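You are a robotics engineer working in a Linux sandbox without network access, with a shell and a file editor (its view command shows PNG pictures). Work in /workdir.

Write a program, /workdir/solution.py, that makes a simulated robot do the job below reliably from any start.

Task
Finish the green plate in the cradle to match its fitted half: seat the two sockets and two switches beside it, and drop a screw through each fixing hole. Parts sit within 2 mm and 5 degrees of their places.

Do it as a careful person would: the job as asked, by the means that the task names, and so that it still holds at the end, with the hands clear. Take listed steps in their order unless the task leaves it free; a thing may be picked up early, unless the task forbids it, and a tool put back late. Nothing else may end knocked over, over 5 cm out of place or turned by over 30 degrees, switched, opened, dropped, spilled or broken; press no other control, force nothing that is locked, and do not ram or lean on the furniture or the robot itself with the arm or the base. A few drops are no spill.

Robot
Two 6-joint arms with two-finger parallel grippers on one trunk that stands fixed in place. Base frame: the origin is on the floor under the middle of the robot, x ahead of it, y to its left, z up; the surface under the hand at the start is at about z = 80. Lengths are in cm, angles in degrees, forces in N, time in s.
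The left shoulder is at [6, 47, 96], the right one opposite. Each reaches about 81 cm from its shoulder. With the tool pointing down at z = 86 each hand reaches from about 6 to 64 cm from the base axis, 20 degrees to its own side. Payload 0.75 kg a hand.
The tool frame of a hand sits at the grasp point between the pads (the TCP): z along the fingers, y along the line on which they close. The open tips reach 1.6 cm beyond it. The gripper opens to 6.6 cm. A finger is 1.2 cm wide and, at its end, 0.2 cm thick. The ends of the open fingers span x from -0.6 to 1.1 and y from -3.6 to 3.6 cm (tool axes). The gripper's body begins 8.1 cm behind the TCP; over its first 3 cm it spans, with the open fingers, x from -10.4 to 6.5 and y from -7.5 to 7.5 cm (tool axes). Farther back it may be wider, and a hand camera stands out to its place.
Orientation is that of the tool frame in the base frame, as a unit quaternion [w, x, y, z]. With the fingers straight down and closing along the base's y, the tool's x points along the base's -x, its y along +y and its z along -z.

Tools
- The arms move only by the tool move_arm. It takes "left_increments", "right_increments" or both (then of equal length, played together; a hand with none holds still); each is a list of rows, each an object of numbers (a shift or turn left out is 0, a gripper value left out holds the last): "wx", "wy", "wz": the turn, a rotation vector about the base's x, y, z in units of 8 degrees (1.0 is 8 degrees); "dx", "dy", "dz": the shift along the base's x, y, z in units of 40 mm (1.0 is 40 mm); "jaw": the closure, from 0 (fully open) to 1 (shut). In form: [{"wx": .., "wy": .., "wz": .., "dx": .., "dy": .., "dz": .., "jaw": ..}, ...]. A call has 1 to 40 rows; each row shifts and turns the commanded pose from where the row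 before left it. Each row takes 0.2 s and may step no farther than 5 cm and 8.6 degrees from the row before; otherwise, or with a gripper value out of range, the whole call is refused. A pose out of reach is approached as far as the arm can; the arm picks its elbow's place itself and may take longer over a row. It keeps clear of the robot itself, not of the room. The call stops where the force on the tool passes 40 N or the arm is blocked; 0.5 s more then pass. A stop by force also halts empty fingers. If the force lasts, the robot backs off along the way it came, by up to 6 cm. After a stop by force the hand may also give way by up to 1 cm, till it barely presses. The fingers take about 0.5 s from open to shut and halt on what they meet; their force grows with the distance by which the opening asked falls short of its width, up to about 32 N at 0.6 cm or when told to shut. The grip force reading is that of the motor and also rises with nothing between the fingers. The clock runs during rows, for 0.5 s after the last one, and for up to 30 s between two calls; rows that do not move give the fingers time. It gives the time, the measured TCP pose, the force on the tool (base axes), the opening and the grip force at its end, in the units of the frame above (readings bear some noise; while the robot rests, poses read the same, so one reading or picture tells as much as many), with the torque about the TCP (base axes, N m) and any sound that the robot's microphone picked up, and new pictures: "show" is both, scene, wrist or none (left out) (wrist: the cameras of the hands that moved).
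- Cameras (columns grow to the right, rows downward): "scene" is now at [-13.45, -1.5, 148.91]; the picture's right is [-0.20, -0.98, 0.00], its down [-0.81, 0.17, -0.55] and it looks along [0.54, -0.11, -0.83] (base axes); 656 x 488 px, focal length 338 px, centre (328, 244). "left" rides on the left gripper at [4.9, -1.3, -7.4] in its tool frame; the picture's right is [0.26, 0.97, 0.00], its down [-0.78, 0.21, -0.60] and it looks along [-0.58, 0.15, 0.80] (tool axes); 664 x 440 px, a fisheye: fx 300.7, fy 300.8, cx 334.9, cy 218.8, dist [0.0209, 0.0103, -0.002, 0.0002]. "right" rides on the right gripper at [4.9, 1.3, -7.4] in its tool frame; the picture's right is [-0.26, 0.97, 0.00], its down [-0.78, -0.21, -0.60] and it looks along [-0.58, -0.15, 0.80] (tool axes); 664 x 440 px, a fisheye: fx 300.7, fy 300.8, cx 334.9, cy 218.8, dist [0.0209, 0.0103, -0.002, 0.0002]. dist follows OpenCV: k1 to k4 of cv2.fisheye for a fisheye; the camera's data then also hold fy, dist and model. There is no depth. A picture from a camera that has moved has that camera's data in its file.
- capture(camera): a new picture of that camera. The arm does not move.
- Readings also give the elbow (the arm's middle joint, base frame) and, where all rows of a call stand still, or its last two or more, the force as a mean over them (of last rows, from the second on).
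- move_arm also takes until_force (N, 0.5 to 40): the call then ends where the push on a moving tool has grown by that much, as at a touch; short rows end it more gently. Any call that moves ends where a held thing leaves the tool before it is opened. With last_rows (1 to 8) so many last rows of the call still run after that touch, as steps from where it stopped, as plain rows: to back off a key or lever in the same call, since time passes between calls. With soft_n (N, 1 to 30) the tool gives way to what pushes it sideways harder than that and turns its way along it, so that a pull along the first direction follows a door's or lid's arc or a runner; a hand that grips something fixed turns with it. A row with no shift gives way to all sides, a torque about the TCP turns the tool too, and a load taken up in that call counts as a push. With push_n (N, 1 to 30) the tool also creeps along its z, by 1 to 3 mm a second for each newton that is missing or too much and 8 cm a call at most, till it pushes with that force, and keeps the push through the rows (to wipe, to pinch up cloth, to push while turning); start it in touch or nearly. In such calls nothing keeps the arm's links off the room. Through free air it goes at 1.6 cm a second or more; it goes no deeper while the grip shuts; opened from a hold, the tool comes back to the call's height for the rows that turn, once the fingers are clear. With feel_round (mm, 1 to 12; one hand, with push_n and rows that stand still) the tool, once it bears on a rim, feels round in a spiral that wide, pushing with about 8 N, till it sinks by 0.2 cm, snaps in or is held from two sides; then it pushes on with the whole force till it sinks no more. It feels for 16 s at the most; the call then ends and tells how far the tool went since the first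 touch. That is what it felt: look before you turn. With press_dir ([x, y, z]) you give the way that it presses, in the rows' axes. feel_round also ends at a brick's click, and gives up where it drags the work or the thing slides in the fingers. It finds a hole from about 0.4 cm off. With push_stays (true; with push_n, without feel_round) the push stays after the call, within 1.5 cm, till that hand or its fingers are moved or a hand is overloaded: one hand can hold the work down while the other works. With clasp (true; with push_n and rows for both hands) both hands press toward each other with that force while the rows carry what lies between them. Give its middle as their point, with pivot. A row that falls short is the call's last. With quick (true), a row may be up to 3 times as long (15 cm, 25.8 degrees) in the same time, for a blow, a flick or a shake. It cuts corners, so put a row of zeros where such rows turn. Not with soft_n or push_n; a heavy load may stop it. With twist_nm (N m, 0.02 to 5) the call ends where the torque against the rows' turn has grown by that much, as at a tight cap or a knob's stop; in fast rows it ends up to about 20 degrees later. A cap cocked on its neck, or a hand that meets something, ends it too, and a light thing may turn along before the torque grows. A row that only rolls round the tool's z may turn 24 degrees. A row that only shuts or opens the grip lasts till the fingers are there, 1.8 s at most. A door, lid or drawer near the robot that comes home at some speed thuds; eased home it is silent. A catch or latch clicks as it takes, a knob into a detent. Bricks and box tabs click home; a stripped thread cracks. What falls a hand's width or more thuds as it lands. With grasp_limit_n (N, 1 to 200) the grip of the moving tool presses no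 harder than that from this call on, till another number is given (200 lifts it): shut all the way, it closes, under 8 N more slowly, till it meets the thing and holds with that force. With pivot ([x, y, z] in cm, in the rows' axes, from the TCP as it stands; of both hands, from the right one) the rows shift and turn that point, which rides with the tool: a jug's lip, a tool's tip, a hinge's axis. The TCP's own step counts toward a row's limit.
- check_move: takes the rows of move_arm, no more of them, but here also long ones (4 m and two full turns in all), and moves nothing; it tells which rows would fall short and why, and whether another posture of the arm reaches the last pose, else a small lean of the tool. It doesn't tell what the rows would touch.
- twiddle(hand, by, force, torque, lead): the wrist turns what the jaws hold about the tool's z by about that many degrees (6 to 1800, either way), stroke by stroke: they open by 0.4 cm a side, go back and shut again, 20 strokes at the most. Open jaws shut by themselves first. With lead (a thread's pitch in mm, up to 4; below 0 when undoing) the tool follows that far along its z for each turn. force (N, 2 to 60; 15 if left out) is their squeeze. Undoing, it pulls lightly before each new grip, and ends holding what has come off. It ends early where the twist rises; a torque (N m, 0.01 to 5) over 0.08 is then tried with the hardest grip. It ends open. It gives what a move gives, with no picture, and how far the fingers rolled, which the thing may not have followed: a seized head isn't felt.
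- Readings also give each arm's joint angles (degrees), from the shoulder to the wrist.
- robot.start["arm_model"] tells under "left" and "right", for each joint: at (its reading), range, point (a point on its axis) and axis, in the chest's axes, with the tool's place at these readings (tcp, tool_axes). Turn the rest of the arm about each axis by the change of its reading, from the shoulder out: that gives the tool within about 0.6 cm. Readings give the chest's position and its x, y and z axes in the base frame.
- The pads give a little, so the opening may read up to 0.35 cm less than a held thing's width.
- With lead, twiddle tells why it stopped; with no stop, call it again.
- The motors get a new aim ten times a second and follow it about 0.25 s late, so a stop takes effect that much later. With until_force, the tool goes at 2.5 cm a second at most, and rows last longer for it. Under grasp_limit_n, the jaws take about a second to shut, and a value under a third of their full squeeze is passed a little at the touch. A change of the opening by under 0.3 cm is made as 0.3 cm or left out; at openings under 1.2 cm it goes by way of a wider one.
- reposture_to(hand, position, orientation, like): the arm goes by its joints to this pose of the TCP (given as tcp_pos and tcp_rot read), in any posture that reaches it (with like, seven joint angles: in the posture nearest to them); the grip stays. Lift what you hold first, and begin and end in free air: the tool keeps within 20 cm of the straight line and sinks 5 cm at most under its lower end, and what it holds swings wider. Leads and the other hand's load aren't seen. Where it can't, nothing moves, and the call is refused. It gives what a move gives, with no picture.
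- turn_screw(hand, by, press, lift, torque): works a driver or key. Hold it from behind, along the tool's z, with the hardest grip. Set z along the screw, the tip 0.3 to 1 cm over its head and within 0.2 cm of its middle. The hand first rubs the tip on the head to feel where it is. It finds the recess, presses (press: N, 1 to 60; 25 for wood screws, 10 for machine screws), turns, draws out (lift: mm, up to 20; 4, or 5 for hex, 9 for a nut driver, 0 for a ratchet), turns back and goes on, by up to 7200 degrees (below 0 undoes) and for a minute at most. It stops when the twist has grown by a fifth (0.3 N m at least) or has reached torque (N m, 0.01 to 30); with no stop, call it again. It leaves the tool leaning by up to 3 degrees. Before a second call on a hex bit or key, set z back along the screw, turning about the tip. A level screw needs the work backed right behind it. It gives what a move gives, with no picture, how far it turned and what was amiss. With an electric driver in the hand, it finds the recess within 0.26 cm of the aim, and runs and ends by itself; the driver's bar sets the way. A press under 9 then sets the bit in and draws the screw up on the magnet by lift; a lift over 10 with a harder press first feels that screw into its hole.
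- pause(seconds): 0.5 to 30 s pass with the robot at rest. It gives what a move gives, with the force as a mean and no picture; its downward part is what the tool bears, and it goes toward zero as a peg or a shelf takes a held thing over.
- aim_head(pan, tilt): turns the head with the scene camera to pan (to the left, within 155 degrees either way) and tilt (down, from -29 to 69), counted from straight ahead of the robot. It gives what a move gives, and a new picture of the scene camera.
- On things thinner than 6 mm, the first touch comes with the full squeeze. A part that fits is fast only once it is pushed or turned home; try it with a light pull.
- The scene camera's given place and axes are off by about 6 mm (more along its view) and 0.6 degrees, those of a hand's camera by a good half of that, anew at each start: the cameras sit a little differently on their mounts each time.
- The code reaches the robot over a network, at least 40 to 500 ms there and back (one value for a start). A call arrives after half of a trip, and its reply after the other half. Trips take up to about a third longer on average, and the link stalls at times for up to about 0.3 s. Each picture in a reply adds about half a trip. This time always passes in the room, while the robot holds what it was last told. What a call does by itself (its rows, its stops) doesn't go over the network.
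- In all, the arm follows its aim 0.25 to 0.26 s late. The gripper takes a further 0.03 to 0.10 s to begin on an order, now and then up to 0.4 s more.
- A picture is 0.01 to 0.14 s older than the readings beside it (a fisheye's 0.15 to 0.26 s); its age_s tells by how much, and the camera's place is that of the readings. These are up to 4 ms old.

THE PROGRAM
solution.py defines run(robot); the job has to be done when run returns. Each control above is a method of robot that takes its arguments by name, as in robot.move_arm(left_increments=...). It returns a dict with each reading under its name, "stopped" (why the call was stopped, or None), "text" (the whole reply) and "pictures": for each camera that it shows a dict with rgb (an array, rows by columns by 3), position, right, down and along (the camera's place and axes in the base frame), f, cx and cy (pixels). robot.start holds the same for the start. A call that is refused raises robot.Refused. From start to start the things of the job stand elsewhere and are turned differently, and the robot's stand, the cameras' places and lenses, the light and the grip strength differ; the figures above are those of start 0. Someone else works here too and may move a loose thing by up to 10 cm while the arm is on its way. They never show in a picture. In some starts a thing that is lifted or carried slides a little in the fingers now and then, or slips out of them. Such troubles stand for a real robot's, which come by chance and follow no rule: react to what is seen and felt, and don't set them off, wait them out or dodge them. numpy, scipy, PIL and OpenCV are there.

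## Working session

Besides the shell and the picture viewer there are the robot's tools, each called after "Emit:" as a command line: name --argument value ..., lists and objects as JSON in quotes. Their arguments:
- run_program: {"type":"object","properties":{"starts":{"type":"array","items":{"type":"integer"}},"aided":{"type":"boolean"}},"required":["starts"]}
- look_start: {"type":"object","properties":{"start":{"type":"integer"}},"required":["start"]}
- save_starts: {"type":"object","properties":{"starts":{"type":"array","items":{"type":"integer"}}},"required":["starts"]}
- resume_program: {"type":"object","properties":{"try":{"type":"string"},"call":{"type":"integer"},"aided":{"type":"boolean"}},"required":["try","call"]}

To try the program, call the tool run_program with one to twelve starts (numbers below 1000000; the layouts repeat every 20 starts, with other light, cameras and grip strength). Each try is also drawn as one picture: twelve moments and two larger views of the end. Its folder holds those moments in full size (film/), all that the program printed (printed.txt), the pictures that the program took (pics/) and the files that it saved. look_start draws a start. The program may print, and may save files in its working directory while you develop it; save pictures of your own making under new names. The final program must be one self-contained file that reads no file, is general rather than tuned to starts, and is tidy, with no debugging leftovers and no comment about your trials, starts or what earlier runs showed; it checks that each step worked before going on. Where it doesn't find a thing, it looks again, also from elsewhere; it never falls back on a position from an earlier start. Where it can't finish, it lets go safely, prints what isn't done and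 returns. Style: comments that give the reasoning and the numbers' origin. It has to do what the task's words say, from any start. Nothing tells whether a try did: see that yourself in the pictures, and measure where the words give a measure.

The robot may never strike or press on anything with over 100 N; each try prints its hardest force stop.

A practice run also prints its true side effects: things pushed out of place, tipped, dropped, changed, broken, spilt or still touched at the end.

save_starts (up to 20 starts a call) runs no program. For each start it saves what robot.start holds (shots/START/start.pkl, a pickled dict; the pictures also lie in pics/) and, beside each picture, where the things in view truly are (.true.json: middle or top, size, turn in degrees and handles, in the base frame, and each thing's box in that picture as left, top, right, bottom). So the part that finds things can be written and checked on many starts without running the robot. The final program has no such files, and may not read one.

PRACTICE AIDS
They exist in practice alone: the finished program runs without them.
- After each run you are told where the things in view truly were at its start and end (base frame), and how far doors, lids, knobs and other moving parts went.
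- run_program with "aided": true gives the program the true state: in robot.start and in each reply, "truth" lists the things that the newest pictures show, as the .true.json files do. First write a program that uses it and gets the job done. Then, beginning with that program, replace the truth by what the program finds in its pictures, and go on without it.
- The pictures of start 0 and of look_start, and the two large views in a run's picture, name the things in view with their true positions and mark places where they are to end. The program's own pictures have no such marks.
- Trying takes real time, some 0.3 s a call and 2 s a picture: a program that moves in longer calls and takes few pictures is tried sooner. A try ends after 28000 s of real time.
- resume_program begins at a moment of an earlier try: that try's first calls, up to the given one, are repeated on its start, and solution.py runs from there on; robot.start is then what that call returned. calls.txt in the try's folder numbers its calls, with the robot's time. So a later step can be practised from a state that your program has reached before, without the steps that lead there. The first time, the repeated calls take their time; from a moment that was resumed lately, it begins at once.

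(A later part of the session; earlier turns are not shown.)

```bash
cd /workdir && cat src/h_arm.py src/k_scene.py
```

```text
class Trouble(Exception):
    """A step did not work; the caller looks again and retries, or gives up."""


class Lag:
    """By how much the joints rest short of their command, learnt from every move (Kalman).

    Its five causes, six numbers each: the offset of the robot's aim from ours, sag under
    load, friction, the growth of friction with load, and a remainder that goes with the place.
    """
    # Means and spreads are those of slow ramps of each joint in both ways (cm and degrees).
    FRICTION = np.radians([0.33, 0.3, 0.3, 0.1, 0.1, 0.3])
    GROWTH = np.radians([0, 0.004, 0.003, 0, 0, 0])
    SPREAD = np.r_[0.5, 0.5, 0.5, np.radians([1, 1, 1] + [0, 0.01, 0.02, 0.05, 0.05, 0] + [0.12] * 6
                                            + [0, 0.003, 0.003, 0.01, 0.01, 0] + [0.15] * 6)]
    DRIFT = np.r_[0.003, 0.003, 0.003, np.radians([0.03] * 3), np.zeros(24)]
    JERK = np.radians([0.1, 0.13, 0.16, 0.15, 0.15, 0.2])

    def __init__(self, chain):
        self.chain = chain
        self.causes = np.r_[np.zeros(12), self.FRICTION, self.GROWTH, np.zeros(6)]
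        self.doubt = np.diag(self.SPREAD ** 2)

    def terms(self, q, way):
        load = self.chain.loads(q)
        weight = np.array([1, 1, 1, 20, 20, 20.0])
        J = self.chain.jacobian(q)[1] * weight[:, None]
        back = np.linalg.solve(J.T @ J + np.eye(6), J.T * weight)
        return np.hstack([back, np.diag(load), np.diag(way), np.diag(way * np.abs(load)), np.eye(6)])

    def command(self, q, way=np.zeros(6)):
        """The command at which the joints slide through q in this way (1, -1), or rest (0)."""
        return q + self.terms(q, way) @ self.causes

    def learn(self, q, way, command, travelled):
        kept = np.r_[np.ones(24), np.full(6, np.exp(-travelled / 0.4))]
        self.causes = self.causes * kept
        self.doubt = self.doubt * np.outer(kept, kept) + np.diag(self.SPREAD ** 2 * (1 - kept ** 2) + self.DRIFT ** 2)
        H = self.terms(q, way)
        noise = self.JERK + (way == 0) * 2 * self.FRICTION
        gain = self.doubt @ H.T @ np.linalg.inv(H @ self.doubt @ H.T + np.diag(noise ** 2))
        self.causes = self.causes + gain @ (command - q - H @ self.causes)
        self.doubt = self.doubt - gain @ H @ self.doubt


class Arm:
    """One arm: where its hand truly is, and how to get it somewhere in spite of friction."""
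    WIDE = 6.6
    # Corners of the gripper's body in the hand frame, from the robot's description.
    BODY = np.array([[x, y, -9.65] for x in (-10.7, 6.3) for y in (-7.5, 7.5)])

    def __init__(self, robot, side):
        self.robot, self.side = robot, side
        self.chain = Chain(robot.start, side)
        self.lag = Lag(self.chain)
        self.command = self.chain.rest.copy()
        self.jaw = 0.0
        self.holds = None
        self.take(robot.start)
        picture = robot.start["pictures"][side]
        self.lens = Lens(picture)
        self.mount = inv(self.chain.forward(self.q)) @ View(picture, self.lens).read
        self.sightings = []                  # readings and true camera pose of located pictures
        self.errors = np.zeros(self.error_terms(self.q).shape[1])
        self.rest_error = np.zeros(6)

    def take(self, reply):
        """Notes a reply. The joints read to 0.1 degree only; the TCP's reading refines them."""
        q = np.radians(np.array(reply[self.side + "_joint angles"])[Chain.USED])
        w, *xyz = reply[self.side + "_tcp_rot"]
        hand = pose(Rotation.from_quat([*xyz, w]).as_matrix(), reply[self.side + "_tcp_pos"]) @ Chain.TIPS
        T, J = self.chain.jacobian(q)
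        weight = np.array([150, 150, 150, 1700, 1700, 1700.0])
        A = np.vstack([J * weight[:, None], 2000 * np.eye(6)])
        self.q = q + np.linalg.lstsq(A, np.r_[between(T, hand) * weight, np.zeros(6)], rcond=None)[0]
        self.opening, self.force = reply[self.side + "_opening"], reply[self.side + "_force"]

    # ------------------------------------------------------------ true pose

    def error_terms(self, q):
        """How the hand's true pose departs from its reading, per usual amount of each
        cause: joint zeros and scales, sag, the place of the base, the hand's own set."""
        T, J = self.chain.jacobian(q)
        base = np.vstack([motion_matrix((T[:3, 3] - self.chain.shoulder)[None])[0], np.eye(6)[3:]])
        return np.hstack([J * 0.05, J * np.sin(q) * 0.005, J * np.cos(q) * 0.005,
                          J * self.chain.loads(q) * 0.001, base * [1, 1, 0.3, 0.003, 0.003, 0.02],
                          np.kron(np.eye(2), T[:3, :3]) * [0.1, 0.1, 0.1, 0.01, 0.01, 0.01]])

    def note(self, q, camera):
        self.sightings.append((self.chain.forward(q), self.error_terms(q), camera))

    def learn(self):
        """Fits those causes to all located pictures (good to 0.2 mm and 0.1 degree). What is
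        left in the newest is kept too, so that hand and target agree with that picture."""
        weight = np.array([50, 50, 50, 500, 500, 500.0])
        A = np.concatenate([terms * weight[:, None] for _, terms, _ in self.sightings])
        b = np.concatenate([between(read, camera @ inv(self.mount)) * weight
                            for read, _, camera in self.sightings])
        trust = np.ones(len(b))
        for _ in range(3):
            self.errors = np.linalg.solve(A.T * trust @ A + np.eye(A.shape[1]), A.T * trust @ b)
            trust = 1 / (1 + ((b - A @ self.errors) / 3) ** 2)
        self.rest_error = (b - A @ self.errors)[-6:] / weight

    def error(self, q):
        return self.error_terms(q) @ self.errors + self.rest_error

    def hand_at(self, q):
        return nudged(self.chain.forward(q), self.error(q))

    @property
    def hand(self):
        return self.hand_at(self.q)

    def solve(self, goal, q):
        """The joints near q at which the hand truly has this pose, or None."""
        for _ in range(3):
            if q is not None:
                q = self.chain.inverse(nudged(goal, -self.error(q)), q)
        return q

    def posture(self, goal):
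        """The joints for a pose that the arm takes with ease, else None: 8 degrees off the
        joints' ends, elbow and wrist bent, and the gripper's body off the arm's own foot."""
        q = self.solve(goal, self.chain.seed(goal))
        if q is None or min((q - self.chain.low).min(), (self.chain.high - q).min()) < np.radians(8):
            return None
        near = apply(goal, np.vstack([self.BODY, self.BODY * [1, 0, 1], self.BODY * [0, 1, 1]])) - self.chain.shoulder
        if q[2] < np.radians(38) or q[4] < np.radians(18) or abs(q[3]) > 1.6 or np.hypot(*near.T[:2]).min() < 12:
            return None
        return q

    # ------------------------------------------------------------ moving

    def send(self, commands, **options):
        """Plays joint commands as rows. The robot keeps its aim to 0.01 cm, so the rows are
        differences of rounded places; else the roundings would add up."""
        tcp = [self.chain.forward(q) @ inv(Chain.TIPS) for q in [self.command] + commands]
        rows = []
        for A, B in zip(tcp, tcp[1:]):
            shift, spin = B[:3, 3].round(2) - A[:3, 3].round(2), np.degrees(between(A, B)[3:])
            parts = int(max(np.linalg.norm(shift) / 4.9, np.linalg.norm(spin) / 8.4)) + 1
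            values = np.r_[shift / 4, spin / 8] / parts
            rows += [dict(zip(("dx", "dy", "dz", "wx", "wy", "wz"), values.tolist()), jaw=self.jaw)] * parts
        for k in range(0, len(rows), 40):
            reply = self.robot.move_arm(**{self.side + "_increments": rows[k:k + 40]}, **options)
            self.take(reply)
            if reply["stopped"]:
                self.command = self.q.copy()
                self.lag.doubt[:6, :6] += np.diag(Lag.SPREAD[:6] ** 2)
                raise Trouble(f"the {self.side} arm {reply['stopped'].split(';')[0]}")
        self.command = commands[-1]

    def follow(self, path, free=True):
        """Takes the joints along a path. Each is commanded ahead by its friction while it
        moves and left without strain at the end, so that it does not creep. Only a move
        through free air tells of the lag; a joint that stayed stuck has at least the friction that held it."""
        path = np.array([self.q, *path])
        steps = np.diff(path, axis=0)
        ways = np.sign(steps) * (np.abs(steps) > 1e-6) * (np.ptp(path, axis=0) > np.radians(0.08))
        commands = [self.lag.command(q, way) for q, way in zip(path[1:], ways)]
        relaxed = self.lag.command(path[-1])
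        self.send(commands + [commands[-1], relaxed])
        if free:
            run = np.zeros(6)
            for step in steps:
                run = np.where(step * run < 0, 0, run) + step
            run += self.q - path[-1]
            short = path[-1] - self.q
            stuck = (np.abs(run) < np.radians(0.2)) & (np.abs(short) > np.radians(0.3))
            way = np.where(stuck, np.sign(short), np.sign(run) * (np.abs(run) > np.radians(0.2)))
            driven = np.where(way * ways[-1] > 0, commands[-1], relaxed)
            self.lag.learn(self.q, way, driven, np.abs(path[-1] - path[0]).max())

    def glide(self, postures, pace=3.0, free=True):
        """Passes through the postures at up to `pace` cm a row and eases into the last one:
        joints that arrive slowly come to rest nearest to where they should."""
        postures = np.array([self.q, *postures])
        poses = [self.chain.forward(q) for q in postures]
        moves = np.array([between(A, B) for A, B in zip(poses, poses[1:])])
        lengths = np.maximum(np.linalg.norm(moves[:, :3], axis=1), 25 * np.linalg.norm(moves[:, 3:], axis=1))
        marks = np.r_[0, np.cumsum(lengths + 1e-6)]
        stations, step = [0.0], 0.25
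        while stations[-1] < marks[-1]:
            step = min(pace, 2 * step, max(0.4 * (marks[-1] - stations[-1]), 0.1))
            stations.append(stations[-1] + step)
        self.follow(np.transpose([np.interp(stations[1:], marks, joint) for joint in postures.T]), free)

    def straight(self, goals, q):
        """Postures along straight lines from q through these poses."""
        postures, start = [], self.hand_at(q)
        for goal in goals:
            move = between(start, goal)
            count = int(np.linalg.norm(move * [1, 1, 1, 15, 15, 15]) / 1.5) + 1
            for k in range(count):
                q = self.solve(nudged(start, move * (k + 1) / count), q)
                if q is None:
                    raise Trouble(f"out of the {self.side} arm's reach")
                postures.append(q)
            start = goal
        return postures

    def line(self, *goals, pace=1.5, free=True):
        self.glide(self.straight(goals, self.q), pace, free)

    def settle(self, goal, tolerance, back, tries=6):
        """Goes to a pose till the fingertips are within the tolerance (hand axes) of it. A joint
        that has stopped does not start again by a hair, so every second try backs off first.
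        In free air the upward force reads under 4 N; what a blocked arm has learnt is void."""
        lag = copy.copy(self.lag)
        for k in range(tries):
            self.line(*[shifted(goal, back)] * (k > 0 and k % 2 == 0), goal, pace=1.0)
            error = apply(inv(goal), self.hand[:3, 3])
            print("   settle", k, error.round(2), self.force[2])  #DEV
            if (np.abs(error) < tolerance).all():
                return
            if self.force[2] > 7 and self.hand[2, 3] - goal[2, 3] > 0.25:
                self.lag = lag
                raise Trouble(f"the {self.side} hand has met something")

    def travel(self, goal, floor):
        """Goes to a pose: up till the fingertips are at the floor height, across by the
        joints with the gripper's body over that height too, and down."""
        end = self.posture(goal)
        if end is None:
            raise Trouble(f"out of the {self.side} arm's reach")

        def lifted(T):
            lowest = min(apply(T, [3.3 * Y, -3.3 * Y])[:, 2].min(), apply(T, self.BODY)[:, 2].min())
            return shifted(T, Z * max(0, floor - lowest))
        up, down = self.straight([lifted(self.hand)], self.q), self.straight([lifted(goal)], end)[::-1]
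        across = []
        for q in np.linspace(up[-1], down[0], int(np.abs(up[-1] - down[0]).max() / 0.1) + 2)[1:-1]:
            raised = self.solve(lifted(self.hand_at(q)), q)
            across.append(q if raised is None else raised)
        self.glide(up + across + down + [end])

    def set_jaw(self, opening):
        """The fingers take this opening during the next move."""
        self.jaw = float(np.clip(1 - opening / self.WIDE, 0, 1))

    def grip(self, opening, rows=3, **options):
        self.set_jaw(opening)
        self.send([self.command] * rows, **options)

    def release(self, opening, rise=4):
        """Lets go without strain in the arm, which would else jump, and lifts the hand."""
        self.follow([self.q], free=False)
        self.grip(opening)
        self.holds = None
        self.line(shifted(self.hand, rise * Z))


# ---------------------------------------------------------------- the workplace

class Workplace:
    """The arms, the cameras and what is known of the table."""
    HIGH = TABLE + 8.0           # a travel height well over all that stands in reach
    OTHERS = 11.0                # other people's work begins this far behind the plate's middle
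    # Places to look at, in the plate's frame: the plate, the strip before it, the table beyond its empty end.
    ROUND = [(-12, -14), (-14, -17), (-14, -24), (-13, -33), (-6, -35), (3, -33), (-6, -27), (3, -24),
             (-6, -19), (3, -14), (-2, -7), (-13, -5), (-2, 2), (-13, 6)]

    def __init__(self, robot):
        self.robot = robot
        self.left, self.right = Arm(robot, "left"), Arm(robot, "right")
        self.scene_lens = Lens(robot.start["pictures"]["scene"])
        self.cloth = self.plate = self.block = None
        self.empty = list(SLOTS)
        self.parts, self.screws = [], []     # the loose ones

    def obstacles(self):
        """The poses and boxes of all that stands on the table."""
        boxes = [(self.plate, box) for box in (*CRADLE_PIECES, ROW)] + [(self.block, BLOCK)]
        boxes += [(thing.T, thing.box) for thing in self.parts + self.screws]
        return [(T, box) for T, box in boxes if T is not None]

    def floor(self, points):
        """The height of the surface under each point."""
        on_plate = apply(inv(self.plate), points)
        on_block = self.block is not None and within(apply(inv(self.block), points), 0 * Z, *(2 * BLOCK[1, :2] - 0.2))
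        return np.select([within(on_plate, 0 * Z, *(2 * ROW[1, :2])), within(on_plate, 0 * Z, *PLATE_SIZE), on_block],
                         [FACE, PLATE_TOP, BLOCK_TOP], TABLE)[()]

    def clearance(self, T, opening, floor=TABLE):
        """The room that a hand at T has: the least of the fingers' distance from what rises over the floor
        and the gripper body's from things and table, less 1 cm, as its shape is known only roughly."""
        fingers, body = (apply(T, points) for points in hand_points(opening))
        room = body[:, 2].min() - TABLE - 1
        for at, box in self.obstacles():
            room = min(room, box_distance(body, at, box).min() - 1)
            if box_corners(at, box)[:, 2].max() > floor + 0.25:
                room = min(room, box_distance(fingers, at, box).min())
        return room

    def free_spots(self, thing, arm):
        """Bare places on the cloth near a thing, where this arm can set it down and the right
        one take it upright (26 to 52 cm from a shoulder). The best come first."""
        spots = grid_points((-28, 0), 40, 1.5, TABLE - PLATE_TOP).reshape(-1, 3)
        spots = apply(self.plate, spots[spots[:, 0] < self.OTHERS - 4])
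        room = np.min([box_distance(spots, T, box) for T, box in self.obstacles()], 0)
        room = np.minimum(room, np.add(self.cloth.inland(spots), 2))
        right, own = (np.linalg.norm((spots - one.chain.shoulder)[:, :2], axis=1) for one in (self.right, arm))
        cost = (np.maximum(np.abs(right - 39) - 13, 0) + np.maximum(np.abs(own - 39) - 13, 0) + np.maximum(7 - room, 0)
                + 0.1 * np.linalg.norm(spots - thing.T[:3, 3], axis=1))
        good = (room > 4.2) & (right < 58)
        if not good.any():
            raise Trouble("there is no room to set a thing down")
        return spots[good][np.argsort(cost[good])]

    def park(self, arm):
        """Takes a hand straight ahead of its shoulder, out of the other's way and the head's view."""
        goal = pose(aimed(0), arm.chain.shoulder + (26, 0, 3))
        if np.abs(between(arm.hand, goal) * [1, 1, 1, 20, 20, 20]).max() > 4:
            arm.travel(goal, self.HIGH)

    def make_way(self, arm):
        """Readies an empty hand for work: the other one parks, and its own fingers open."""
        self.park(self.left if arm is self.right else self.right)
        arm.set_jaw(arm.WIDE)

    def overview(self, target):
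        """A picture from the head, turned to the target. The plate, once known, sets it right."""
        way = target - self.robot.start["pictures"]["scene"]["position"]
        reply = self.robot.aim_head(pan=float(bearing(way)), tilt=float(min(angle(way, Z) - 90, 68)))
        view = View(reply["pictures"]["scene"], self.scene_lens)
        if self.plate is not None:
            plate = find_plate([view], self.plate[:3, 3], 4, [yaw_of(self.plate)], 0.2, 0.4, self.empty)
            if plate is not None:
                view.T = shifted(view.T, (self.plate - plate)[:3, 3])
        return view

    def picture(self, arm):
        view = View(self.robot.capture(camera=arm.side)["pictures"][arm.side], arm.lens)
        view.q, view.opening = arm.q, arm.opening
        view.T, view.read = arm.hand @ arm.mount, arm.chain.forward(arm.q) @ arm.mount
        view.free = np.float32(~grown(finger_mask(arm.lens, arm.mount, arm.opening), 3)
                               & (arm.lens.all_rays[..., 2] > 0.5))
        view.pattern, view.is_cloth = cloth_pattern(view)
        self.mask_fixtures(view)
        return view

    def mask_fixtures(self, view):
        """Wood looks like the yellow stripes, but stands higher and would mislead the map."""
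        view.is_cloth *= view.free
        for T, box in ((self.plate, CRADLE + [0 * Z, 0.6 * Z]), (self.block, BLOCK)):
            if T is not None:
                view.is_cloth *= ~grown(hull_mask(view.lens, box_corners(inv(view.T) @ T, box)), 12)

    def look(self, arm):
        """A picture with its camera's true pose, from which the arm learns its own."""
        view = self.picture(arm)
        view.located = self.cloth.locate(view, 24 if arm.sightings else 64, 0.55)
        print("   look", self.robot.n, arm.side, view.located, getattr(view, "blocks", 0), round(getattr(view, "share", 0), 2), between(arm.hand, view.T @ inv(arm.mount))[:3].round(2))  #DEV
        if view.located:
            arm.note(view.q, view.T)
            arm.learn()
        return view

    def lookout(self, arm, target, distance, swing=0, slant=0):
        """A hand pose whose camera has the target in the free part of its picture, with the
        line of sight as near to this slant from the plumb line as the arm's reach allows."""
        sight = turn(Y, -12) @ Z
        yaw = bearing(target - arm.chain.shoulder) + swing
        for tilt in sorted((12, 24, 0, 36, -12, -24, -36), key=lambda tilt: abs(abs(tilt - 12) - slant)):
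            R = aimed(yaw, tilt)
            T = pose(R, target - R @ (distance * sight + arm.mount[:3, 3]))
            T[2, 3] = max(T[2, 3], PLATE_TOP + 3.5)
            if arm.posture(T) is not None:
                return T
        return None

    def visit(self, arm, target, distance, swing=0, slant=0):
        """A picture from such a lookout, or None if there is none in reach."""
        T = self.lookout(arm, target, distance, swing, slant)
        if T is None:
            return None
        self.make_way(arm)
        arm.travel(T, self.HIGH)
        return self.look(arm)

    def cover(self, arm, target):
        """Extends the map to the target, in steps that overlap what is known of it. An arm that
        has not found itself on the map yet begins with a look at the known part, which the
        right one first carries to where both reach, beside the plate's fitted end."""
        if not arm.sightings:
            shared = apply(self.plate, (-10, 20, TABLE - PLATE_TOP))
            self.cover(self.right, np.array([min(shared[0], 38), np.clip(shared[1], -3, 3), TABLE]))
        for _ in range(6):
            middles = np.array(self.cloth.middles)
            way = (target - middles) * (1, 1, 0)
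            k = np.argmin(np.linalg.norm(way, axis=1))
            distance = np.linalg.norm(way[k])
            if distance < 7 and arm.sightings:
                return
            steps = (min(distance, 11),) if arm.sightings else (0, 5, 10)
            view = next(filter(None, (self.visit(arm, middles[k] + step * unit(way[k]), 20) for step in steps)), None)
            if view is None or not view.located:
                return
            self.cloth.add(view)

    def survey(self):
        """Finds the plate and the block and maps the cloth round them. Gives the pictures."""
        self.cloth, self.plate, self.block = Cloth(), None, None
        for arm in (self.left, self.right):
            self.park(arm)
            view = View(self.robot.start["pictures"][arm.side], arm.lens)
            view.opening = self.robot.start[arm.side + "_opening"]
            arm.mount = fit_mount(arm.mount, [view])
        for least, y in itertools.product((0.55, 0.35), (-15, -45, 25)):
            scene = self.overview(np.array([40, y, TABLE]))
            plate = find_plate([scene], (40, y), 35, np.arange(0, 360, 4), 0.4, least)
            if plate is not None:
                break
        else:
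            raise Trouble("the green plate is not in view")

        arm, views = self.right, []
        for k, spot in enumerate(self.ROUND):
            T = self.lookout(arm, apply(plate, (*spot, TABLE - PLATE_TOP)), 18)
            if T is None:
                continue
            arm.set_jaw((6.6, 5.5, 4.4)[k % 3])
            arm.travel(T, self.HIGH)
            view = self.picture(arm)
            if not views or self.cloth.locate(view, 48, 0.35):
                views.append(view)
                self.cloth.add(view)
                if len(views) in (2, 3, 6):
                    self.settle_map(arm, views)
        arm.mount = fit_mount(arm.mount, views)
        print("located", len(views))  #DEV
        self.settle_map(arm, views)
        self.plate = find_plate(views, plate[:3, 3], 7, yaw_of(plate) + np.arange(-10, 11), 0.2, 0.5)
        if self.plate is None:
            raise Trouble("the hand's camera does not find the plate")
        self.block = find_block(views, self.plate)
        for view in views:
            self.mask_fixtures(view)
        self.settle_map(arm, views)
        self.block = find_block(views, self.plate)
        return views

    def settle_map(self, arm, views):
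        """Fits the map's pictures together, and the arm's errors to them. Pictures alone leave
        the scale open: it comes from the plate, once that is found."""
        adjust(views)
        if self.plate is not None:
            self.fit_plate(views, (10, 6, 3))
            ratios, weights = [], []
            for view in views:
                T, share, count = fit_outlines(self.plate, lambda T: plate_sightings(view, T, self.empty),
                                               stiffness(2, 0.02), (4, 2, 2))
                ratios.append((view.eye[2] - T[2, 3] + PLATE_TOP - TABLE) / (view.eye[2] - TABLE))
                weights.append(1e-9 + (share > 0.6) * count ** 2 * np.linalg.norm(view.eye - apply(T, -6 * Y)) ** -8.0 * 20 ** 8)
            scale, middle = np.average(ratios, weights=weights), apply(self.plate, (TABLE - PLATE_TOP) * Z)
            print("scale", scale, np.round(ratios, 3), np.round(weights / np.sum(weights), 2))  #DEV
            for view in views:
                view.T = shifted(view.T, (scale - 1) * (view.eye - middle))
            self.fit_plate(views, (4, 2))
        self.cloth = Cloth(views)
        arm.sightings = []
        for view in views:
            arm.note(view.q, view.T)
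        arm.learn()

    def plate_views(self):
        """Two close pictures of the half that is to be fitted."""
        views = [self.visit(self.right, apply(self.plate, y * Y), 14) for y in (-4, -10)]
        return [view for view in views if view is not None]

    def fit_plate(self, views, reaches):
        T, share, count = fit_outlines(self.plate, lambda T: [s for v in views for s in plate_sightings(v, T, self.empty)],
                                       stiffness((1, 1, 1e-4), (1e-3, 1e-3, 5)), reaches)
        print("fit plate", between(self.plate, T).round(3), round(share, 2), count)  #DEV
        if share > 0.4:
            self.plate = T
        return share > 0.4
```

```bash
cd /workdir && cat src/l_spot_parts.py | head -80; cat dev/rec.py dev/t_full.py dev/t_res.py dev/state.py mk.py ed.py ck.py
```

```text
# ---------------------------------------------------------------- seeing sockets and switches

class Part:
    def __init__(self, kind, T, score):
        self.kind, self.T, self.score = kind, T, score
        self.corners = np.concatenate([box_corners(np.eye(4), box) for box in part_pieces(kind)])
        self.box = np.array([self.corners.min(0), self.corners.max(0)])
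        self.held = None                     # its pose in the hand frame
        self.sure = False                    # whether that is known well enough for the slot

    @property
    def stands(self):
        return angle(self.T[:3, 2], Z) < 12 and abs(self.T[2, 3] - PART_TOP) < 0.45


def spot_parts(view, plate, centre, reach):
    """The loose parts in a picture, roughly: white patches of a part's shape with cloth round them."""
    found = []
    for kind, width in PART_WIDTH.items():
        def stencil(points):
            face, around = (within(points, 0 * X, PART_LENGTH + rim, width + rim) for rim in (0, 1.8))
            return [face - 0.7 * face.sum() * (around & ~face) / (around & ~face).sum()]
        found += [(score, kind, T) for score, T in find_shape([view], lambda view: [view.white], stencil, 4.6, centre,
                                                              reach, PART_TOP, range(0, 180, 6), 0.2, 0.55)]
    parts = []
    for score, kind, T in sorted(found, key=lambda match: -match[0]):
        ring = view.project(apply(T, rectangle(np.zeros(3), PART_LENGTH + 3, PART_WIDTH[kind] + 3, 0.3, 0)[:, 0]))
        on_cloth = sample(view.magenta * view.free, ring).sum() > 0.2 * sample(view.free, ring).sum()
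        if on_cloth and all(box_distance(T[:3, 3], at, box) > 0.6
                            for at, box in [(plate, CRADLE)] + [(part.T, part.box) for part in parts]):
            parts.append(Part(kind, T, score))
    return parts


def loose_pale(view, place):
    """Each pixel's vote, 1 to -1, on whether it shows a loose part; 0 where it cannot tell."""
    known = view.free
    for kind, y in [(kind, -y) for kind, y in SLOTS] + [slot for slot in SLOTS if slot not in place.empty]:
        seated = inv(view.T) @ place.plate @ pose(None, (0, y, FLANGE))
        known = known * ~grown(hull_mask(view.lens, box_corners(seated, part_pieces(kind)[0])), 3)
    return np.float32((2 * view.pale - 1) * known)


def spot_patches(view, place, centre, reach):
    """The middles of the colourless patches on cloth or plate that may be a part, however it lies."""
    points, votes = grid_points(centre, reach, 0.2, TABLE + 1.2), loose_pale(view, place)
    ground = view.free * (view.magenta | view.leafy)
    patches = []
    for at in peaks(blur(sample(votes, view.project(points)), 3), 0.15, 18):
        ring = view.project(points[at] + circle(5, 36))
        seen = sample(view.free, ring).sum()
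        if sample(ground, ring).sum() > 0.2 * seen and sample(votes, ring).sum() < -0.2 * seen:
            patches.append(points[at])
    return patches


def fit_tumbled(views, place, centre):
    """The part at a patch, in whatever pose its silhouettes fit these pictures best.
    Its score is the mean vote inside them less that just outside, halved: 1 at best."""
    cell, frames = 0.1, []
    for view in views:
        sight = unit(centre - view.eye)
        right = unit(np.cross(sight, X))
        frame = pose(np.column_stack([right, np.cross(sight, right), sight]), centre)
        votes = sample(loose_pale(view, place), view.project(apply(frame, grid_points((0, 0), 7, cell, 0))))
        frames.append((inv(frame), np.linalg.norm(centre - view.eye), votes))
    levels = set(place.floor(centre + circle(3)))

    def silhouettes(corners):
        for into, distance, votes in frames:
            local = apply(into, corners)
            uv = local[:, :2] * distance / (distance + local[:, 2:]) / cell + len(votes) // 2
            mask = np.zeros(votes.shape, np.uint8)
            for piece in np.int32(16 * uv).reshape(2, 8, 2):
                cv2.fillConvexPoly(mask, cv2.convexHull(piece), 1, cv2.LINE_8, 4)
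            yield votes, mask

    def tried(part, T):
import pickle, time, traceback
np.set_printoptions(precision=3,suppress=True,linewidth=200)
class Recorder:
    def __init__(s,robot):
        s.r=robot;s.start=robot.start;s.Refused=robot.Refused;s.f=open('rec.pkl','wb');s.put('start',{},robot.start);s.truth=robot.start.get('truth',[]);s.n=0
    def put(s,name,kw,r):
        r=dict(r);r['pictures']={k:{**p,'rgb':cv2.imencode('.png',np.asarray(p['rgb'],np.uint8),[cv2.IMWRITE_PNG_COMPRESSION,1])[1]} for k,p in r.get('pictures',{}).items()}
        if s.f.tell()>3e7: s.f=open(f'rec_{s.n:04d}.pkl','wb')
        pickle.dump((name,kw,r),s.f);s.f.flush()
    def __getattr__(s,name):
        def f(**kw):
            r=getattr(s.r,name)(**kw);s.n+=1;s.put(name,kw,r);s.truth=r.get('truth',[]);return r
        return f
_run=run
def run(robot):
    if type(robot).__name__=='Replay': return main(robot)
    R=Recorder(robot);t=time.process_time()
    try: main(R)
    except Exception: traceback.print_exc()
    finally:
        import resource
        print('cpu',round(time.process_time()-t),'MB',resource.getrusage(0).ru_maxrss>>10)
import builtins
_LOG=open('log.txt','w')
def print(*a,**k):
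    builtins.print(*a,**k,file=_LOG,flush=True)
say=builtins.print
def checkpoint(job):
    global J;J=job
    R=J.place.robot
    print('=====',R.n,len(J.place.empty),len(J.screws.open))
    if CKPT and type(R).__name__=='Replay' and R.n in CKPT: dump((J.place,J),f'/workdir/st/{R.name}_{R.n}.pkl')
CKPT=globals().get('CKPT',())
def verdict(J):
    R=J.place.robot;W=J.place
    W.overview(apply(W.plate,-10*Y));T=list(R.truth)
    W.right.set_jaw(6.6);W.right.travel(W.lookout(W.right,apply(W.plate,-7*Y),15),W.HIGH);W.picture(W.right);T+=R.truth
    W.right.travel(W.lookout(W.right,apply(W.plate,(2,-2,0)),15),W.HIGH);W.picture(W.right);T+=R.truth
    pl=[t for t in T if t['name']=='half-fitted plate'][0];P=inv(pose(turn(Z,pl['yaw']+90),[*pl['centre'][:2],PLATE_TOP]))
    bad=[]
    for kind,y in SLOTS:
        ok=[t for t in T if kind in t['name'] and np.abs(apply(P,t['centre'])-(0,y,-.55 if kind=='socket' else -.37)).max()<.21 and t['tilt']<4 and abs((t['yaw']-pl['yaw']+90)%(360 if kind=='socket' else 180)-90)<5]
        if not ok: bad.append((kind,y))
        for x in (FIXING,-FIXING):
            s=[apply(P,t['centre'])[2].round(2) for t in T if t['name']=='fixing screw' and np.abs(apply(P,t['centre'])[:2]-(x,y)).max()<.3]
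            print('screw',kind,y,x,s)
            if not s or s[0]>-.1: bad.append((x,y,s[:1]))
    say('VERDICT','OK' if not bad else (len(bad),bad[:2]))
def main(robot):
    globals().get('_run',run)(robot)
    if robot.truth: verdict(J)
_look=Workplace.look;_LK=open('looks.pkl','wb')
def _logged(self,arm):
    v=_look(self,arm)
    pickle.dump(dict(n=self.robot.n,side=arm.side,T=v.T,opening=v.opening,mount=arm.mount,plate=self.plate,block=self.block,located=v.located,open=list(J.screws.open),empty=list(self.empty),holds=arm.holds is not None),_LK);_LK.flush()
    return v
Workplace.look=_logged
def resumed(robot):
    global J
    tcp=np.array(robot.start['right_tcp_pos'])
    name=[k for k,v in CKS.items() if np.abs(tcp-v).max()<.06][0]
    J=load(f'/workdir/st/ck_{name}.pkl',robot)
    for k,v in ScrewWork(J.place).__dict__.items(): J.screws.__dict__.setdefault(k,v)
    return name
import pickle,gzip
_MINE='Lens View Cloth Chain Lag Arm Workplace Part PartWork Screw ScrewWork Job Trouble'.split()
class _P(pickle.Pickler):
    def persistent_id(s,o):
        if isinstance(o,type) and o.__name__ in _MINE: return ('class',o.__name__)
        if isinstance(o,type) and o.__name__=='Refused': return ('refused',None)
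        if type(o).__name__ in ('Recorder','Replay'): return ('robot',None)
        if type(o).__name__=='Lens': return ('lens',pickle.dumps({k:v for k,v in o.__dict__.items() if k not in ('pixels','all_rays')}),o.pixels.shape[:2])
        if isinstance(o,np.ndarray) and o.dtype==np.float32 and o.ndim==3 and o.shape[2]==3 and o.shape[0]>400: return ('img',cv2.imencode('.png',o.astype(np.uint8))[1].tobytes())
def dump(o,name):
    with gzip.open(name,'wb',1) as f: _P(f).dump(o)
def load(name,robot):
    lenses={}
    class U(pickle.Unpickler):
        def persistent_load(s,p):
            if p[0]=='class': return globals()[p[1]]
            if p[0]=='refused': return robot.Refused
            if p[0]=='lens':
                if p[1] not in lenses:
                    l=lenses[p[1]]=object.__new__(Lens);l.__dict__.update(pickle.loads(p[1]))
                    l.pixels=np.dstack(np.meshgrid(np.arange(p[2][1]),np.arange(p[2][0]))).astype(float);l.all_rays=l.rays(l.pixels)
                return lenses[p[1]]
            if p[0]=='img': return cv2.imdecode(np.frombuffer(p[1],np.uint8),1).astype(np.float32)
            return robot
    with gzip.open(name,'rb') as f: return U(f).load()
# builds solution.py from src/ plus an optional dev tail
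import glob,sys
s=''.join(open(f).read() for f in sorted(glob.glob('src/*.py')))
for f in sys.argv[1:]: s+='\n\n'+open(f).read()
open('solution.py','w').write(s)
compile(s,'s','exec')
def sub(f,old,new,n=1):
    f='/workdir/src/'+f+'.py' if '/' not in f else f
    s=open(f).read()
    assert s.count(old)>=1,('missing',f,old[:60])
    assert n==0 or s.count(old)==n,('count',s.count(old),old[:60])
    open(f,'w').write(s.replace(old,new))
def cut(f,a,b,new):
    f='/workdir/src/'+f+'.py' if '/' not in f else f
    s=open(f).read();i=s.index(a);j=len(s) if b is None else s.index(b,i+1)
    open(f,'w').write(s[:i]+new+s[j:])
# ck.py run n... : replays a run with its own code and dumps the job at these checkpoints
exec(open('lib.py').read())
d=sys.argv[1];want=[int(a) for a in sys.argv[2:]]
src=open(f'runs/{d}/solution.py').read();src=src[:src.index('import pickle')]
exec(src);exec(open('dev/state.py').read())
say=lambda *a:None
def checkpoint(job):
    if R.n in want: dump(job,f'st/ck_{d}_{R.n}.pkl');print('dumped',R.n,file=sys.stderr)
    if R.n>=max(want): raise Done()
R=Replay(d)
try:
    with quiet(): run(R)
except Done as e: print('end',R.n,e)
```

```bash
cd /workdir && cat lib.py dev/t_drop.py dev/t_row.py tr.py vp.py hd.py hl.py; ls st | head -80
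```

```text
import glob,pickle,time,sys,os
for _f in sorted(glob.glob('/workdir/src/*.py')): exec(compile(open(_f).read(),_f,'exec'))
np.set_printoptions(precision=3,suppress=True,linewidth=200)
def save(n,im): cv2.imwrite(n,np.clip(im,0,255).astype(np.uint8)[...,::-1] if im.ndim==3 else np.clip(im,0,255).astype(np.uint8))
def d6(d): return np.r_[d[:3],np.degrees(d[3:])].round(2)
def ortho(v,x0,x1,y0,y1,z,c):
    g=np.dstack(np.meshgrid(np.arange(y0,y1,c),np.arange(x0,x1,c)))
    return sample(v.rgb,v.project(np.dstack([g[...,1],g[...,0],np.full(g.shape[:2],z)])))
def cal(n=47):
    L=pickle.load(open('runs/006_start0/log.pkl','rb'))[:n]
    lens={s:Lens([d for d in L if d['side']==s][0]['pictures'][s]) for s in ('left','right')}
    V=[]
    for d,T in zip(L,pickle.load(open('cal/T.pkl','rb'))):
        v=View(d['pictures'][d['side']],lens[d['side']]);v.T=T;v.d=d;v.pattern,v.is_cloth=cloth_pattern(v);V.append(v)
    return V
def grid(im,x0,y0,c,step=1):
    im=np.ascontiguousarray(im)
    for k in range(-100,100,step):
        u=int(round((k-y0)/c));v=int(round((k-x0)/c))
        if 0<=u<im.shape[1]: im[:8,u]=0;cv2.putText(im,str(k),(u+2,18),0,.35,(0,0,0))
        if 0<=v<im.shape[0]: im[v,:8]=0;cv2.putText(im,str(k),(9,v+4),0,.35,(0,0,0))
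    return im
def tiles(items,cols,size=400,out='m.png'):
    T=[]
    for it in items:
        im,(u,v),r=it[:3]
        M=np.array([[2*r/size,0,u-r+r/size],[0,2*r/size,v-r+r/size]])
        t=cv2.warpAffine(np.asarray(im,np.float32),M,(size,size),flags=cv2.INTER_CUBIC|cv2.WARP_INVERSE_MAP)
        if t.ndim==2: t=np.dstack([t]*3)
        t=np.ascontiguousarray(np.clip(t,0,255).astype(np.uint8))
        if len(it)>3: cv2.putText(t,str(it[3]),(3,14),0,.5,(0,0,0),3);cv2.putText(t,str(it[3]),(3,14),0,.5,(255,255,0))
        for pts,col in zip(it[4:],[(255,0,0),(0,0,255),(0,255,255)]):
            for p in np.reshape(pts,(-1,2)):
                q=(p-[u-r,v-r])*size/(2*r)-.5
                if np.abs(q).max()<5000: cv2.circle(t,(int(q[0]*16),int(q[1]*16)),20,col,-1,cv2.LINE_AA,4)
        T.append(t)
    while len(T)%cols: T.append(T[0]*0)
    save(out,np.vstack([np.hstack(T[i:i+cols]) for i in range(0,len(T),cols)]))
from scipy.optimize import least_squares
def fitpar(model,x,views,reaches=(5,3,2,2),f=.4):
    """model(x,view)-> list of (image,world outline,contrast,free)"""
    x=np.array(x,float)
    for r in reaches:
        M=[[find_edges(v,im,o,r,c,fr) for im,o,c,fr in model(x,v)] for v in views]
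        def res(x):
            return np.concatenate([((m[0]-v.project(o[:,0]))*m[1]).sum(1)[m[3]] for v,Ms in zip(views,M) for m,(im,o,c,fr) in zip(Ms,model(x,v))])
        s=least_squares(res,x,loss='cauchy',f_scale=f,max_nfev=10);x=s.x
    print('n',len(s.fun),'med',np.median(np.abs(s.fun)))
    return x
def tool(d,s):
    q=d[s+'_tcp_rot'];return pose(Rotation.from_quat([*q[1:],q[0]]).as_matrix(),d[s+'_tcp_pos'])
def readlog(f):
    f=open(f,'rb');L=[]
    try:
        while 1: L.append(pickle.load(f))
    except Exception: pass
    return L[0] if isinstance(L[0],list) else L
class Done(BaseException): pass
class Replay:
    replaying=True
    class Refused(Exception): pass
    def __init__(s,d):
        s.log=[e for f in sorted(glob.glob(sorted(glob.glob(f'/workdir/runs/{d}*/'))[0]+'rec*.pkl')) for e in readlog(f)];s.name=d;s.n=0;s.start=s.get(0);s.truth=s.start.get('truth',[])
    def get(s,n):
        r=dict(s.log[n][2]);r['pictures']={k:{**p,'rgb':cv2.imdecode(p['rgb'],1)} for k,p in r['pictures'].items()};return r
    def __getattr__(s,name):
        def f(**kw):
            s.n+=1
            if s.n>=len(s.log) or s.log[s.n][0]!=name: raise Done(f'{s.n} {name}')
            r=s.get(s.n);s.truth=r.get('truth',[]);return r
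        return f
import io,contextlib
def truths(R,name,upto=None):
    T=[]
    for n,k,r in R.log[:upto]:
        for t in r.get('truth',[]):
            if t['name']==name and all(np.linalg.norm(np.subtract(t['centre'],u['centre']))>.4 for u in T): T.append(t)
    return T
def quiet(): return contextlib.redirect_stdout(io.StringIO())
def sight_tile(view,T,S,label,r=120,c=None):
    good,bad=[],[]
    for v,im,o,con,fr in S:
        o=placed(T,o);uv,ac,seen,found=find_edges(v,im,o,2,con,fr);p=v.project(o[:,0]);ok=found&(np.linalg.norm(uv-p,axis=1)<1)
        good+=list(p[ok]);bad+=list(p[seen&~ok])
    return (view.rgb,view.project(T[None,:3,3])[0] if c is None else c,r,label,bad,good)
def play(d,tail,hook=None):
    R=Replay(d);g=globals();g['R']=R;exec(open(tail).read(),g)
    try:
        with open('/tmp/log.txt','w') as f,contextlib.redirect_stdout(f): main(R)
    except (Done,Trouble) as e: print('end',repr(e))
say=lambda *a:print(*a,file=sys.stderr)
def surveyed(d):
    global R,J,W
    R=Replay(d);J=Job(R);W=J.place
    with quiet(): V=W.survey();J.screws.spot(V)
    return V
_lenses={}
def looks(d):
    return readlog(f'/workdir/runs/{d}/looks.pkl')
def view_of(R,l):
    p=R.get(l['n'])['pictures'][l['side']];k=(R.name,l['side'])
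    if k not in _lenses: _lenses.clear();_lenses[k]=Lens(p)
    v=View(p,_lenses[k]);v.T=l['T'];v.opening=l['opening']
    v.free=np.float32(~grown(finger_mask(v.lens,l['mount'],l['opening']),3)&(v.lens.all_rays[...,2]>.5));return v
# after t_full.py: lets parts fall on the way, and skips the screws
_send=Arm.send;_RNG=None;_DROPPED=set()
def _dropping(self,commands,**o):
    global _RNG
    if _RNG is None: _RNG=np.random.default_rng(int(abs(self.robot.start['pictures']['scene']['rgb'].astype(int).sum())))
    key=len(J.place.empty) if 'J' in globals() else None
    if isinstance(self.holds,Part) and len(commands)>16 and key not in _DROPPED and np.linalg.norm((self.chain.forward(commands[-1])-self.chain.forward(commands[0]))[:2,3])>5:
        _DROPPED.add(key)
        P=np.array([self.chain.forward(q)[:3,3] for q in commands]);s=np.r_[0,np.cumsum(np.linalg.norm(np.diff(P,axis=0),axis=1))]
        k=min(int(np.searchsorted(s,s[-1]*_RNG.uniform(.15,.95)))+2,len(commands),36)
        real=self.robot
        class Opener:
            def move_arm(_,**kw):
                rows=kw[self.side+'_increments'];rows=rows[:-3]+[dict(r,jaw=0.) for r in rows[-3:]]
                return real.move_arm(**{self.side+'_increments':rows})
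        self.robot=Opener()
        try: _send(self,commands[:k])
        finally: self.robot=real
        _send(self,[self.command]*4)
        J.place.overview(self.hand[:3,3]-5*Z)
        t=min([t for t in real.truth if self.holds.kind in t['name'] and t['name'] in('piano switch','six amp socket')] or [None],key=lambda t:t and np.linalg.norm(t['centre']-self.hand[:3,3]))
        raise Trouble(f"DROP {self.holds.kind} {t and (apply(inv(J.place.plate),t['centre']).round(1),t['tilt'])}")
    _send(self,commands,**o)
Arm.send=_dropping
def _do(self):
    self.persist(self.survey, lambda: not self.surveyed, 3)
    self.persist(self.parts.step, lambda: self.place.empty, 14)
Job.do=_do
# after t_full.py: lets a socket and a switch fall on the fitted half and takes pictures
def _do(self):
    self.persist(self.survey, lambda: not self.surveyed, 3)
    W,P=self.place,self.parts;rng=np.random.default_rng(int(abs(W.robot.start['pictures']['scene']['rgb'].astype(int).sum())))
    ys=list(rng.permutation([rng.uniform(1,6),rng.uniform(9,13)]))
    for kind in ('switch','socket'):
        P.find();part=[p for p in W.parts if p.kind==kind][0];W.parts.remove(part)
        arm,g,_=P.choose_grasp(part,(W.right,W.left));P.pick(part,arm,g,False)
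        if arm is W.left:
            P.set_down(arm,part);P.find();part=[p for p in W.parts if p.kind==kind][0];W.parts.remove(part)
            arm,g,_=P.choose_grasp(part,(W.right,));P.pick(part,arm,g,False)
        at=apply(W.plate,(rng.uniform(-1.5,1.5),ys.pop(),3.6))
        for tilt in (0,-12,-24,-36):
            T=pose(aimed(bearing(at-arm.chain.shoulder)+rng.uniform(-60,30),tilt),at)
            if arm.posture(T) is not None: break
        arm.travel(shifted(T,-2*unit((at-arm.chain.shoulder)*(1,1,0))*rng.choice([0,1,1])),PLATE_TOP+3.5)
        arm.set_jaw(6.6);arm.holds=None
        arm.glide(arm.straight([T],arm.q),2);arm.release(6.6)
        W.overview(at)
        for swing,slant in ((0,0),(100,36),(0,36),(-100,36),(100,24),(-100,24),(0,24)):
            W.visit(P.nearer_arm(at),at-2*Z,17,swing,slant)
        say(W.robot.n,[(t['name'][-6:],apply(inv(W.plate),t['centre']).round(1).tolist(),t['tilt']) for t in W.robot.truth if t['name'] in('piano switch','six amp socket') and abs(apply(inv(W.plate),t['centre'])[1])<17])
Job.do=_do
def verdict(J): pass
# tr.py run a b : the true screw nearest to the hand, in the plate's frame
exec(open('lib.py').read())
R=Replay(sys.argv[1])
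pl=truths(R,'half-fitted plate')[0];P=inv(pose(turn(Z,pl['yaw']+90),[*pl['centre'][:2],FACE]))
for a in sys.argv[2:]:
  a,b=map(int,a.split('-'))
  for n in range(a,b+1):
    k,kw,r=R.log[n]
    if 'right_tcp_rot' not in r: r={**R.log[n-1][2],**r}
    h=apply(tool(r,'right'),(0.27,0,1.55))
    S=[t for t in r.get('truth',[]) if t['name']=='fixing screw']
    t=min(S,key=lambda t:np.linalg.norm(t['centre']-h)) if S else None
    print(n,k[:4],apply(P,h).round(2),r['right_opening'],r['right_force'],t and (apply(P,t['centre']).round(1),t['tilt'],t['yaw']))
  print()
print(t)
# vp.py run n[:u,v,r] ... : shows pictures of calls
exec(open('lib.py').read())
I=[]
for a in sys.argv[1:]:
    if 'start' in a: R=Replay(a);continue
    n,*w=a.split(':');r=R.get(int(n));p=list(r['pictures'].values())[0]['rgb']
    u,v,rad=map(int,w[0].split(',')) if w else (332,220,260)
    I.append((p,(u,v),rad,n))
    print(n,[(t['name'][-6:],t['centre'],t['tilt']) for t in r.get('truth',[]) if t['name'] in('piano switch','six amp socket','fixing screw') and t['tilt']>3])
tiles(I,min(len(I),3),480)
# collects the held-screw pictures of runs, with the true tilt when hung plumb
exec(open('lib.py').read())
import re
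for d in sys.argv[1:]:
    R=Replay(d);L={l['n']:l for l in looks(d)};out=[];row=[]
    for line in open(f'runs/{d}/log.txt'):
        m=re.match(r'  held (\d+) \[(.*?)\] slant (\S+) lean (\S+) score (\S+)',line)
        if not m: continue
        n=int(m[1]);head=np.array(m[2].split(),float)
        def tr(n):
            h=(L[n]['T']@inv(L[n]['mount']))[:3,3]
            S=[t for t in R.log[n][2]['truth'] if t['name']=='fixing screw']
            return min(S,key=lambda t:np.linalg.norm(t['centre']-h)+2*(t['centre'][2]<84))
        ns=[k for k in (n-4,n-2,n,n+2) if k in L]
        out.append(dict(d=d,n=n,head=head,slant=float(m[3]),lean=float(m[4]),looks={k:L[k] for k in ns},pics={k:R.log[k][2]['pictures']['right'] for k in ns},tilt={k:tr(k)['tilt'] for k in ns}))
        row.append(f"{n}:{float(m[3]):.0f}/{tr(n)['tilt']}>{tr(n+2)['tilt'] if n+2 in L and -3<float(m[3])<29 else '-'}")
    print(d,' '.join(row));pickle.dump(out,open(f'st/hd_{d}.pkl','wb'))
exec(open('lib.py').read())
def held_views(o):
    V={}
    for k,p in o['pics'].items():
        p={**p,'rgb':cv2.imdecode(p['rgb'],1)};l=o['looks'][k]
        if o['d'] not in _lenses: _lenses.clear();_lenses[o['d']]=Lens(p)
        v=View(p,_lenses[o['d']]);v.T=l['T'];v.opening=l['opening'];v.mount=l['mount'];v.plate=l['plate'];V[k-o['n']]=v
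    return V
def held_set(pat='*'): return [o for f in sorted(glob.glob(f'st/hd_{pat}.pkl')) for o in pickle.load(open(f,'rb'))]
ck_030_start134_335.pkl
ck_030_start134_455.pkl
ck_030_start138_308.pkl
ck_030_start144_206.pkl
ck_030_start144_416.pkl
ck_030_start154_381.pkl
ck_030_start154_554.pkl
ck_030_start154_649.pkl
drop_43.pkl
drop_44.pkl
drop_46.pkl
drop_48.pkl
drop_50.pkl
drop_53.pkl
drop_55.pkl
drop_56.pkl
hd_030_start107.pkl
hd_030_start134.pkl
hd_030_start136.pkl
hd_030_start138.pkl
hd_030_start144.pkl
hd_030_start154.pkl
hd_030_start156.pkl
hd_030_start158.pkl
held_018_start21.pkl
src_019
src_021
src_022
src_030
sv_018_20_31.pkl
sv_018_21_31.pkl
sv_018_22_31.pkl
sv_018_23_31.pkl
sv_019_40_31.pkl
sv_019_41_31.pkl
sv_019_45_31.pkl
sv_019_49_31.pkl
sv_019_51_31.pkl
sv_019_51_363.pkl
sv_019_51_408.pkl
sv_019_52_31.pkl
sv_019_52_395.pkl
sv_020_43_31.pkl
sv_020_44_31.pkl
sv_020_46_31.pkl
sv_020_48_31.pkl
sv_020_50_31.pkl
sv_020_53_31.pkl
sv_020_55_31.pkl
sv_020_56_31.pkl
sv_021_61_31.pkl
sv_021_63_31.pkl
sv_021_64_31.pkl
sv_021_67_31.pkl
sv_021_69_31.pkl
sv_021_70_31.pkl
sv_021_77_31.pkl
sv_021_79_31.pkl
```

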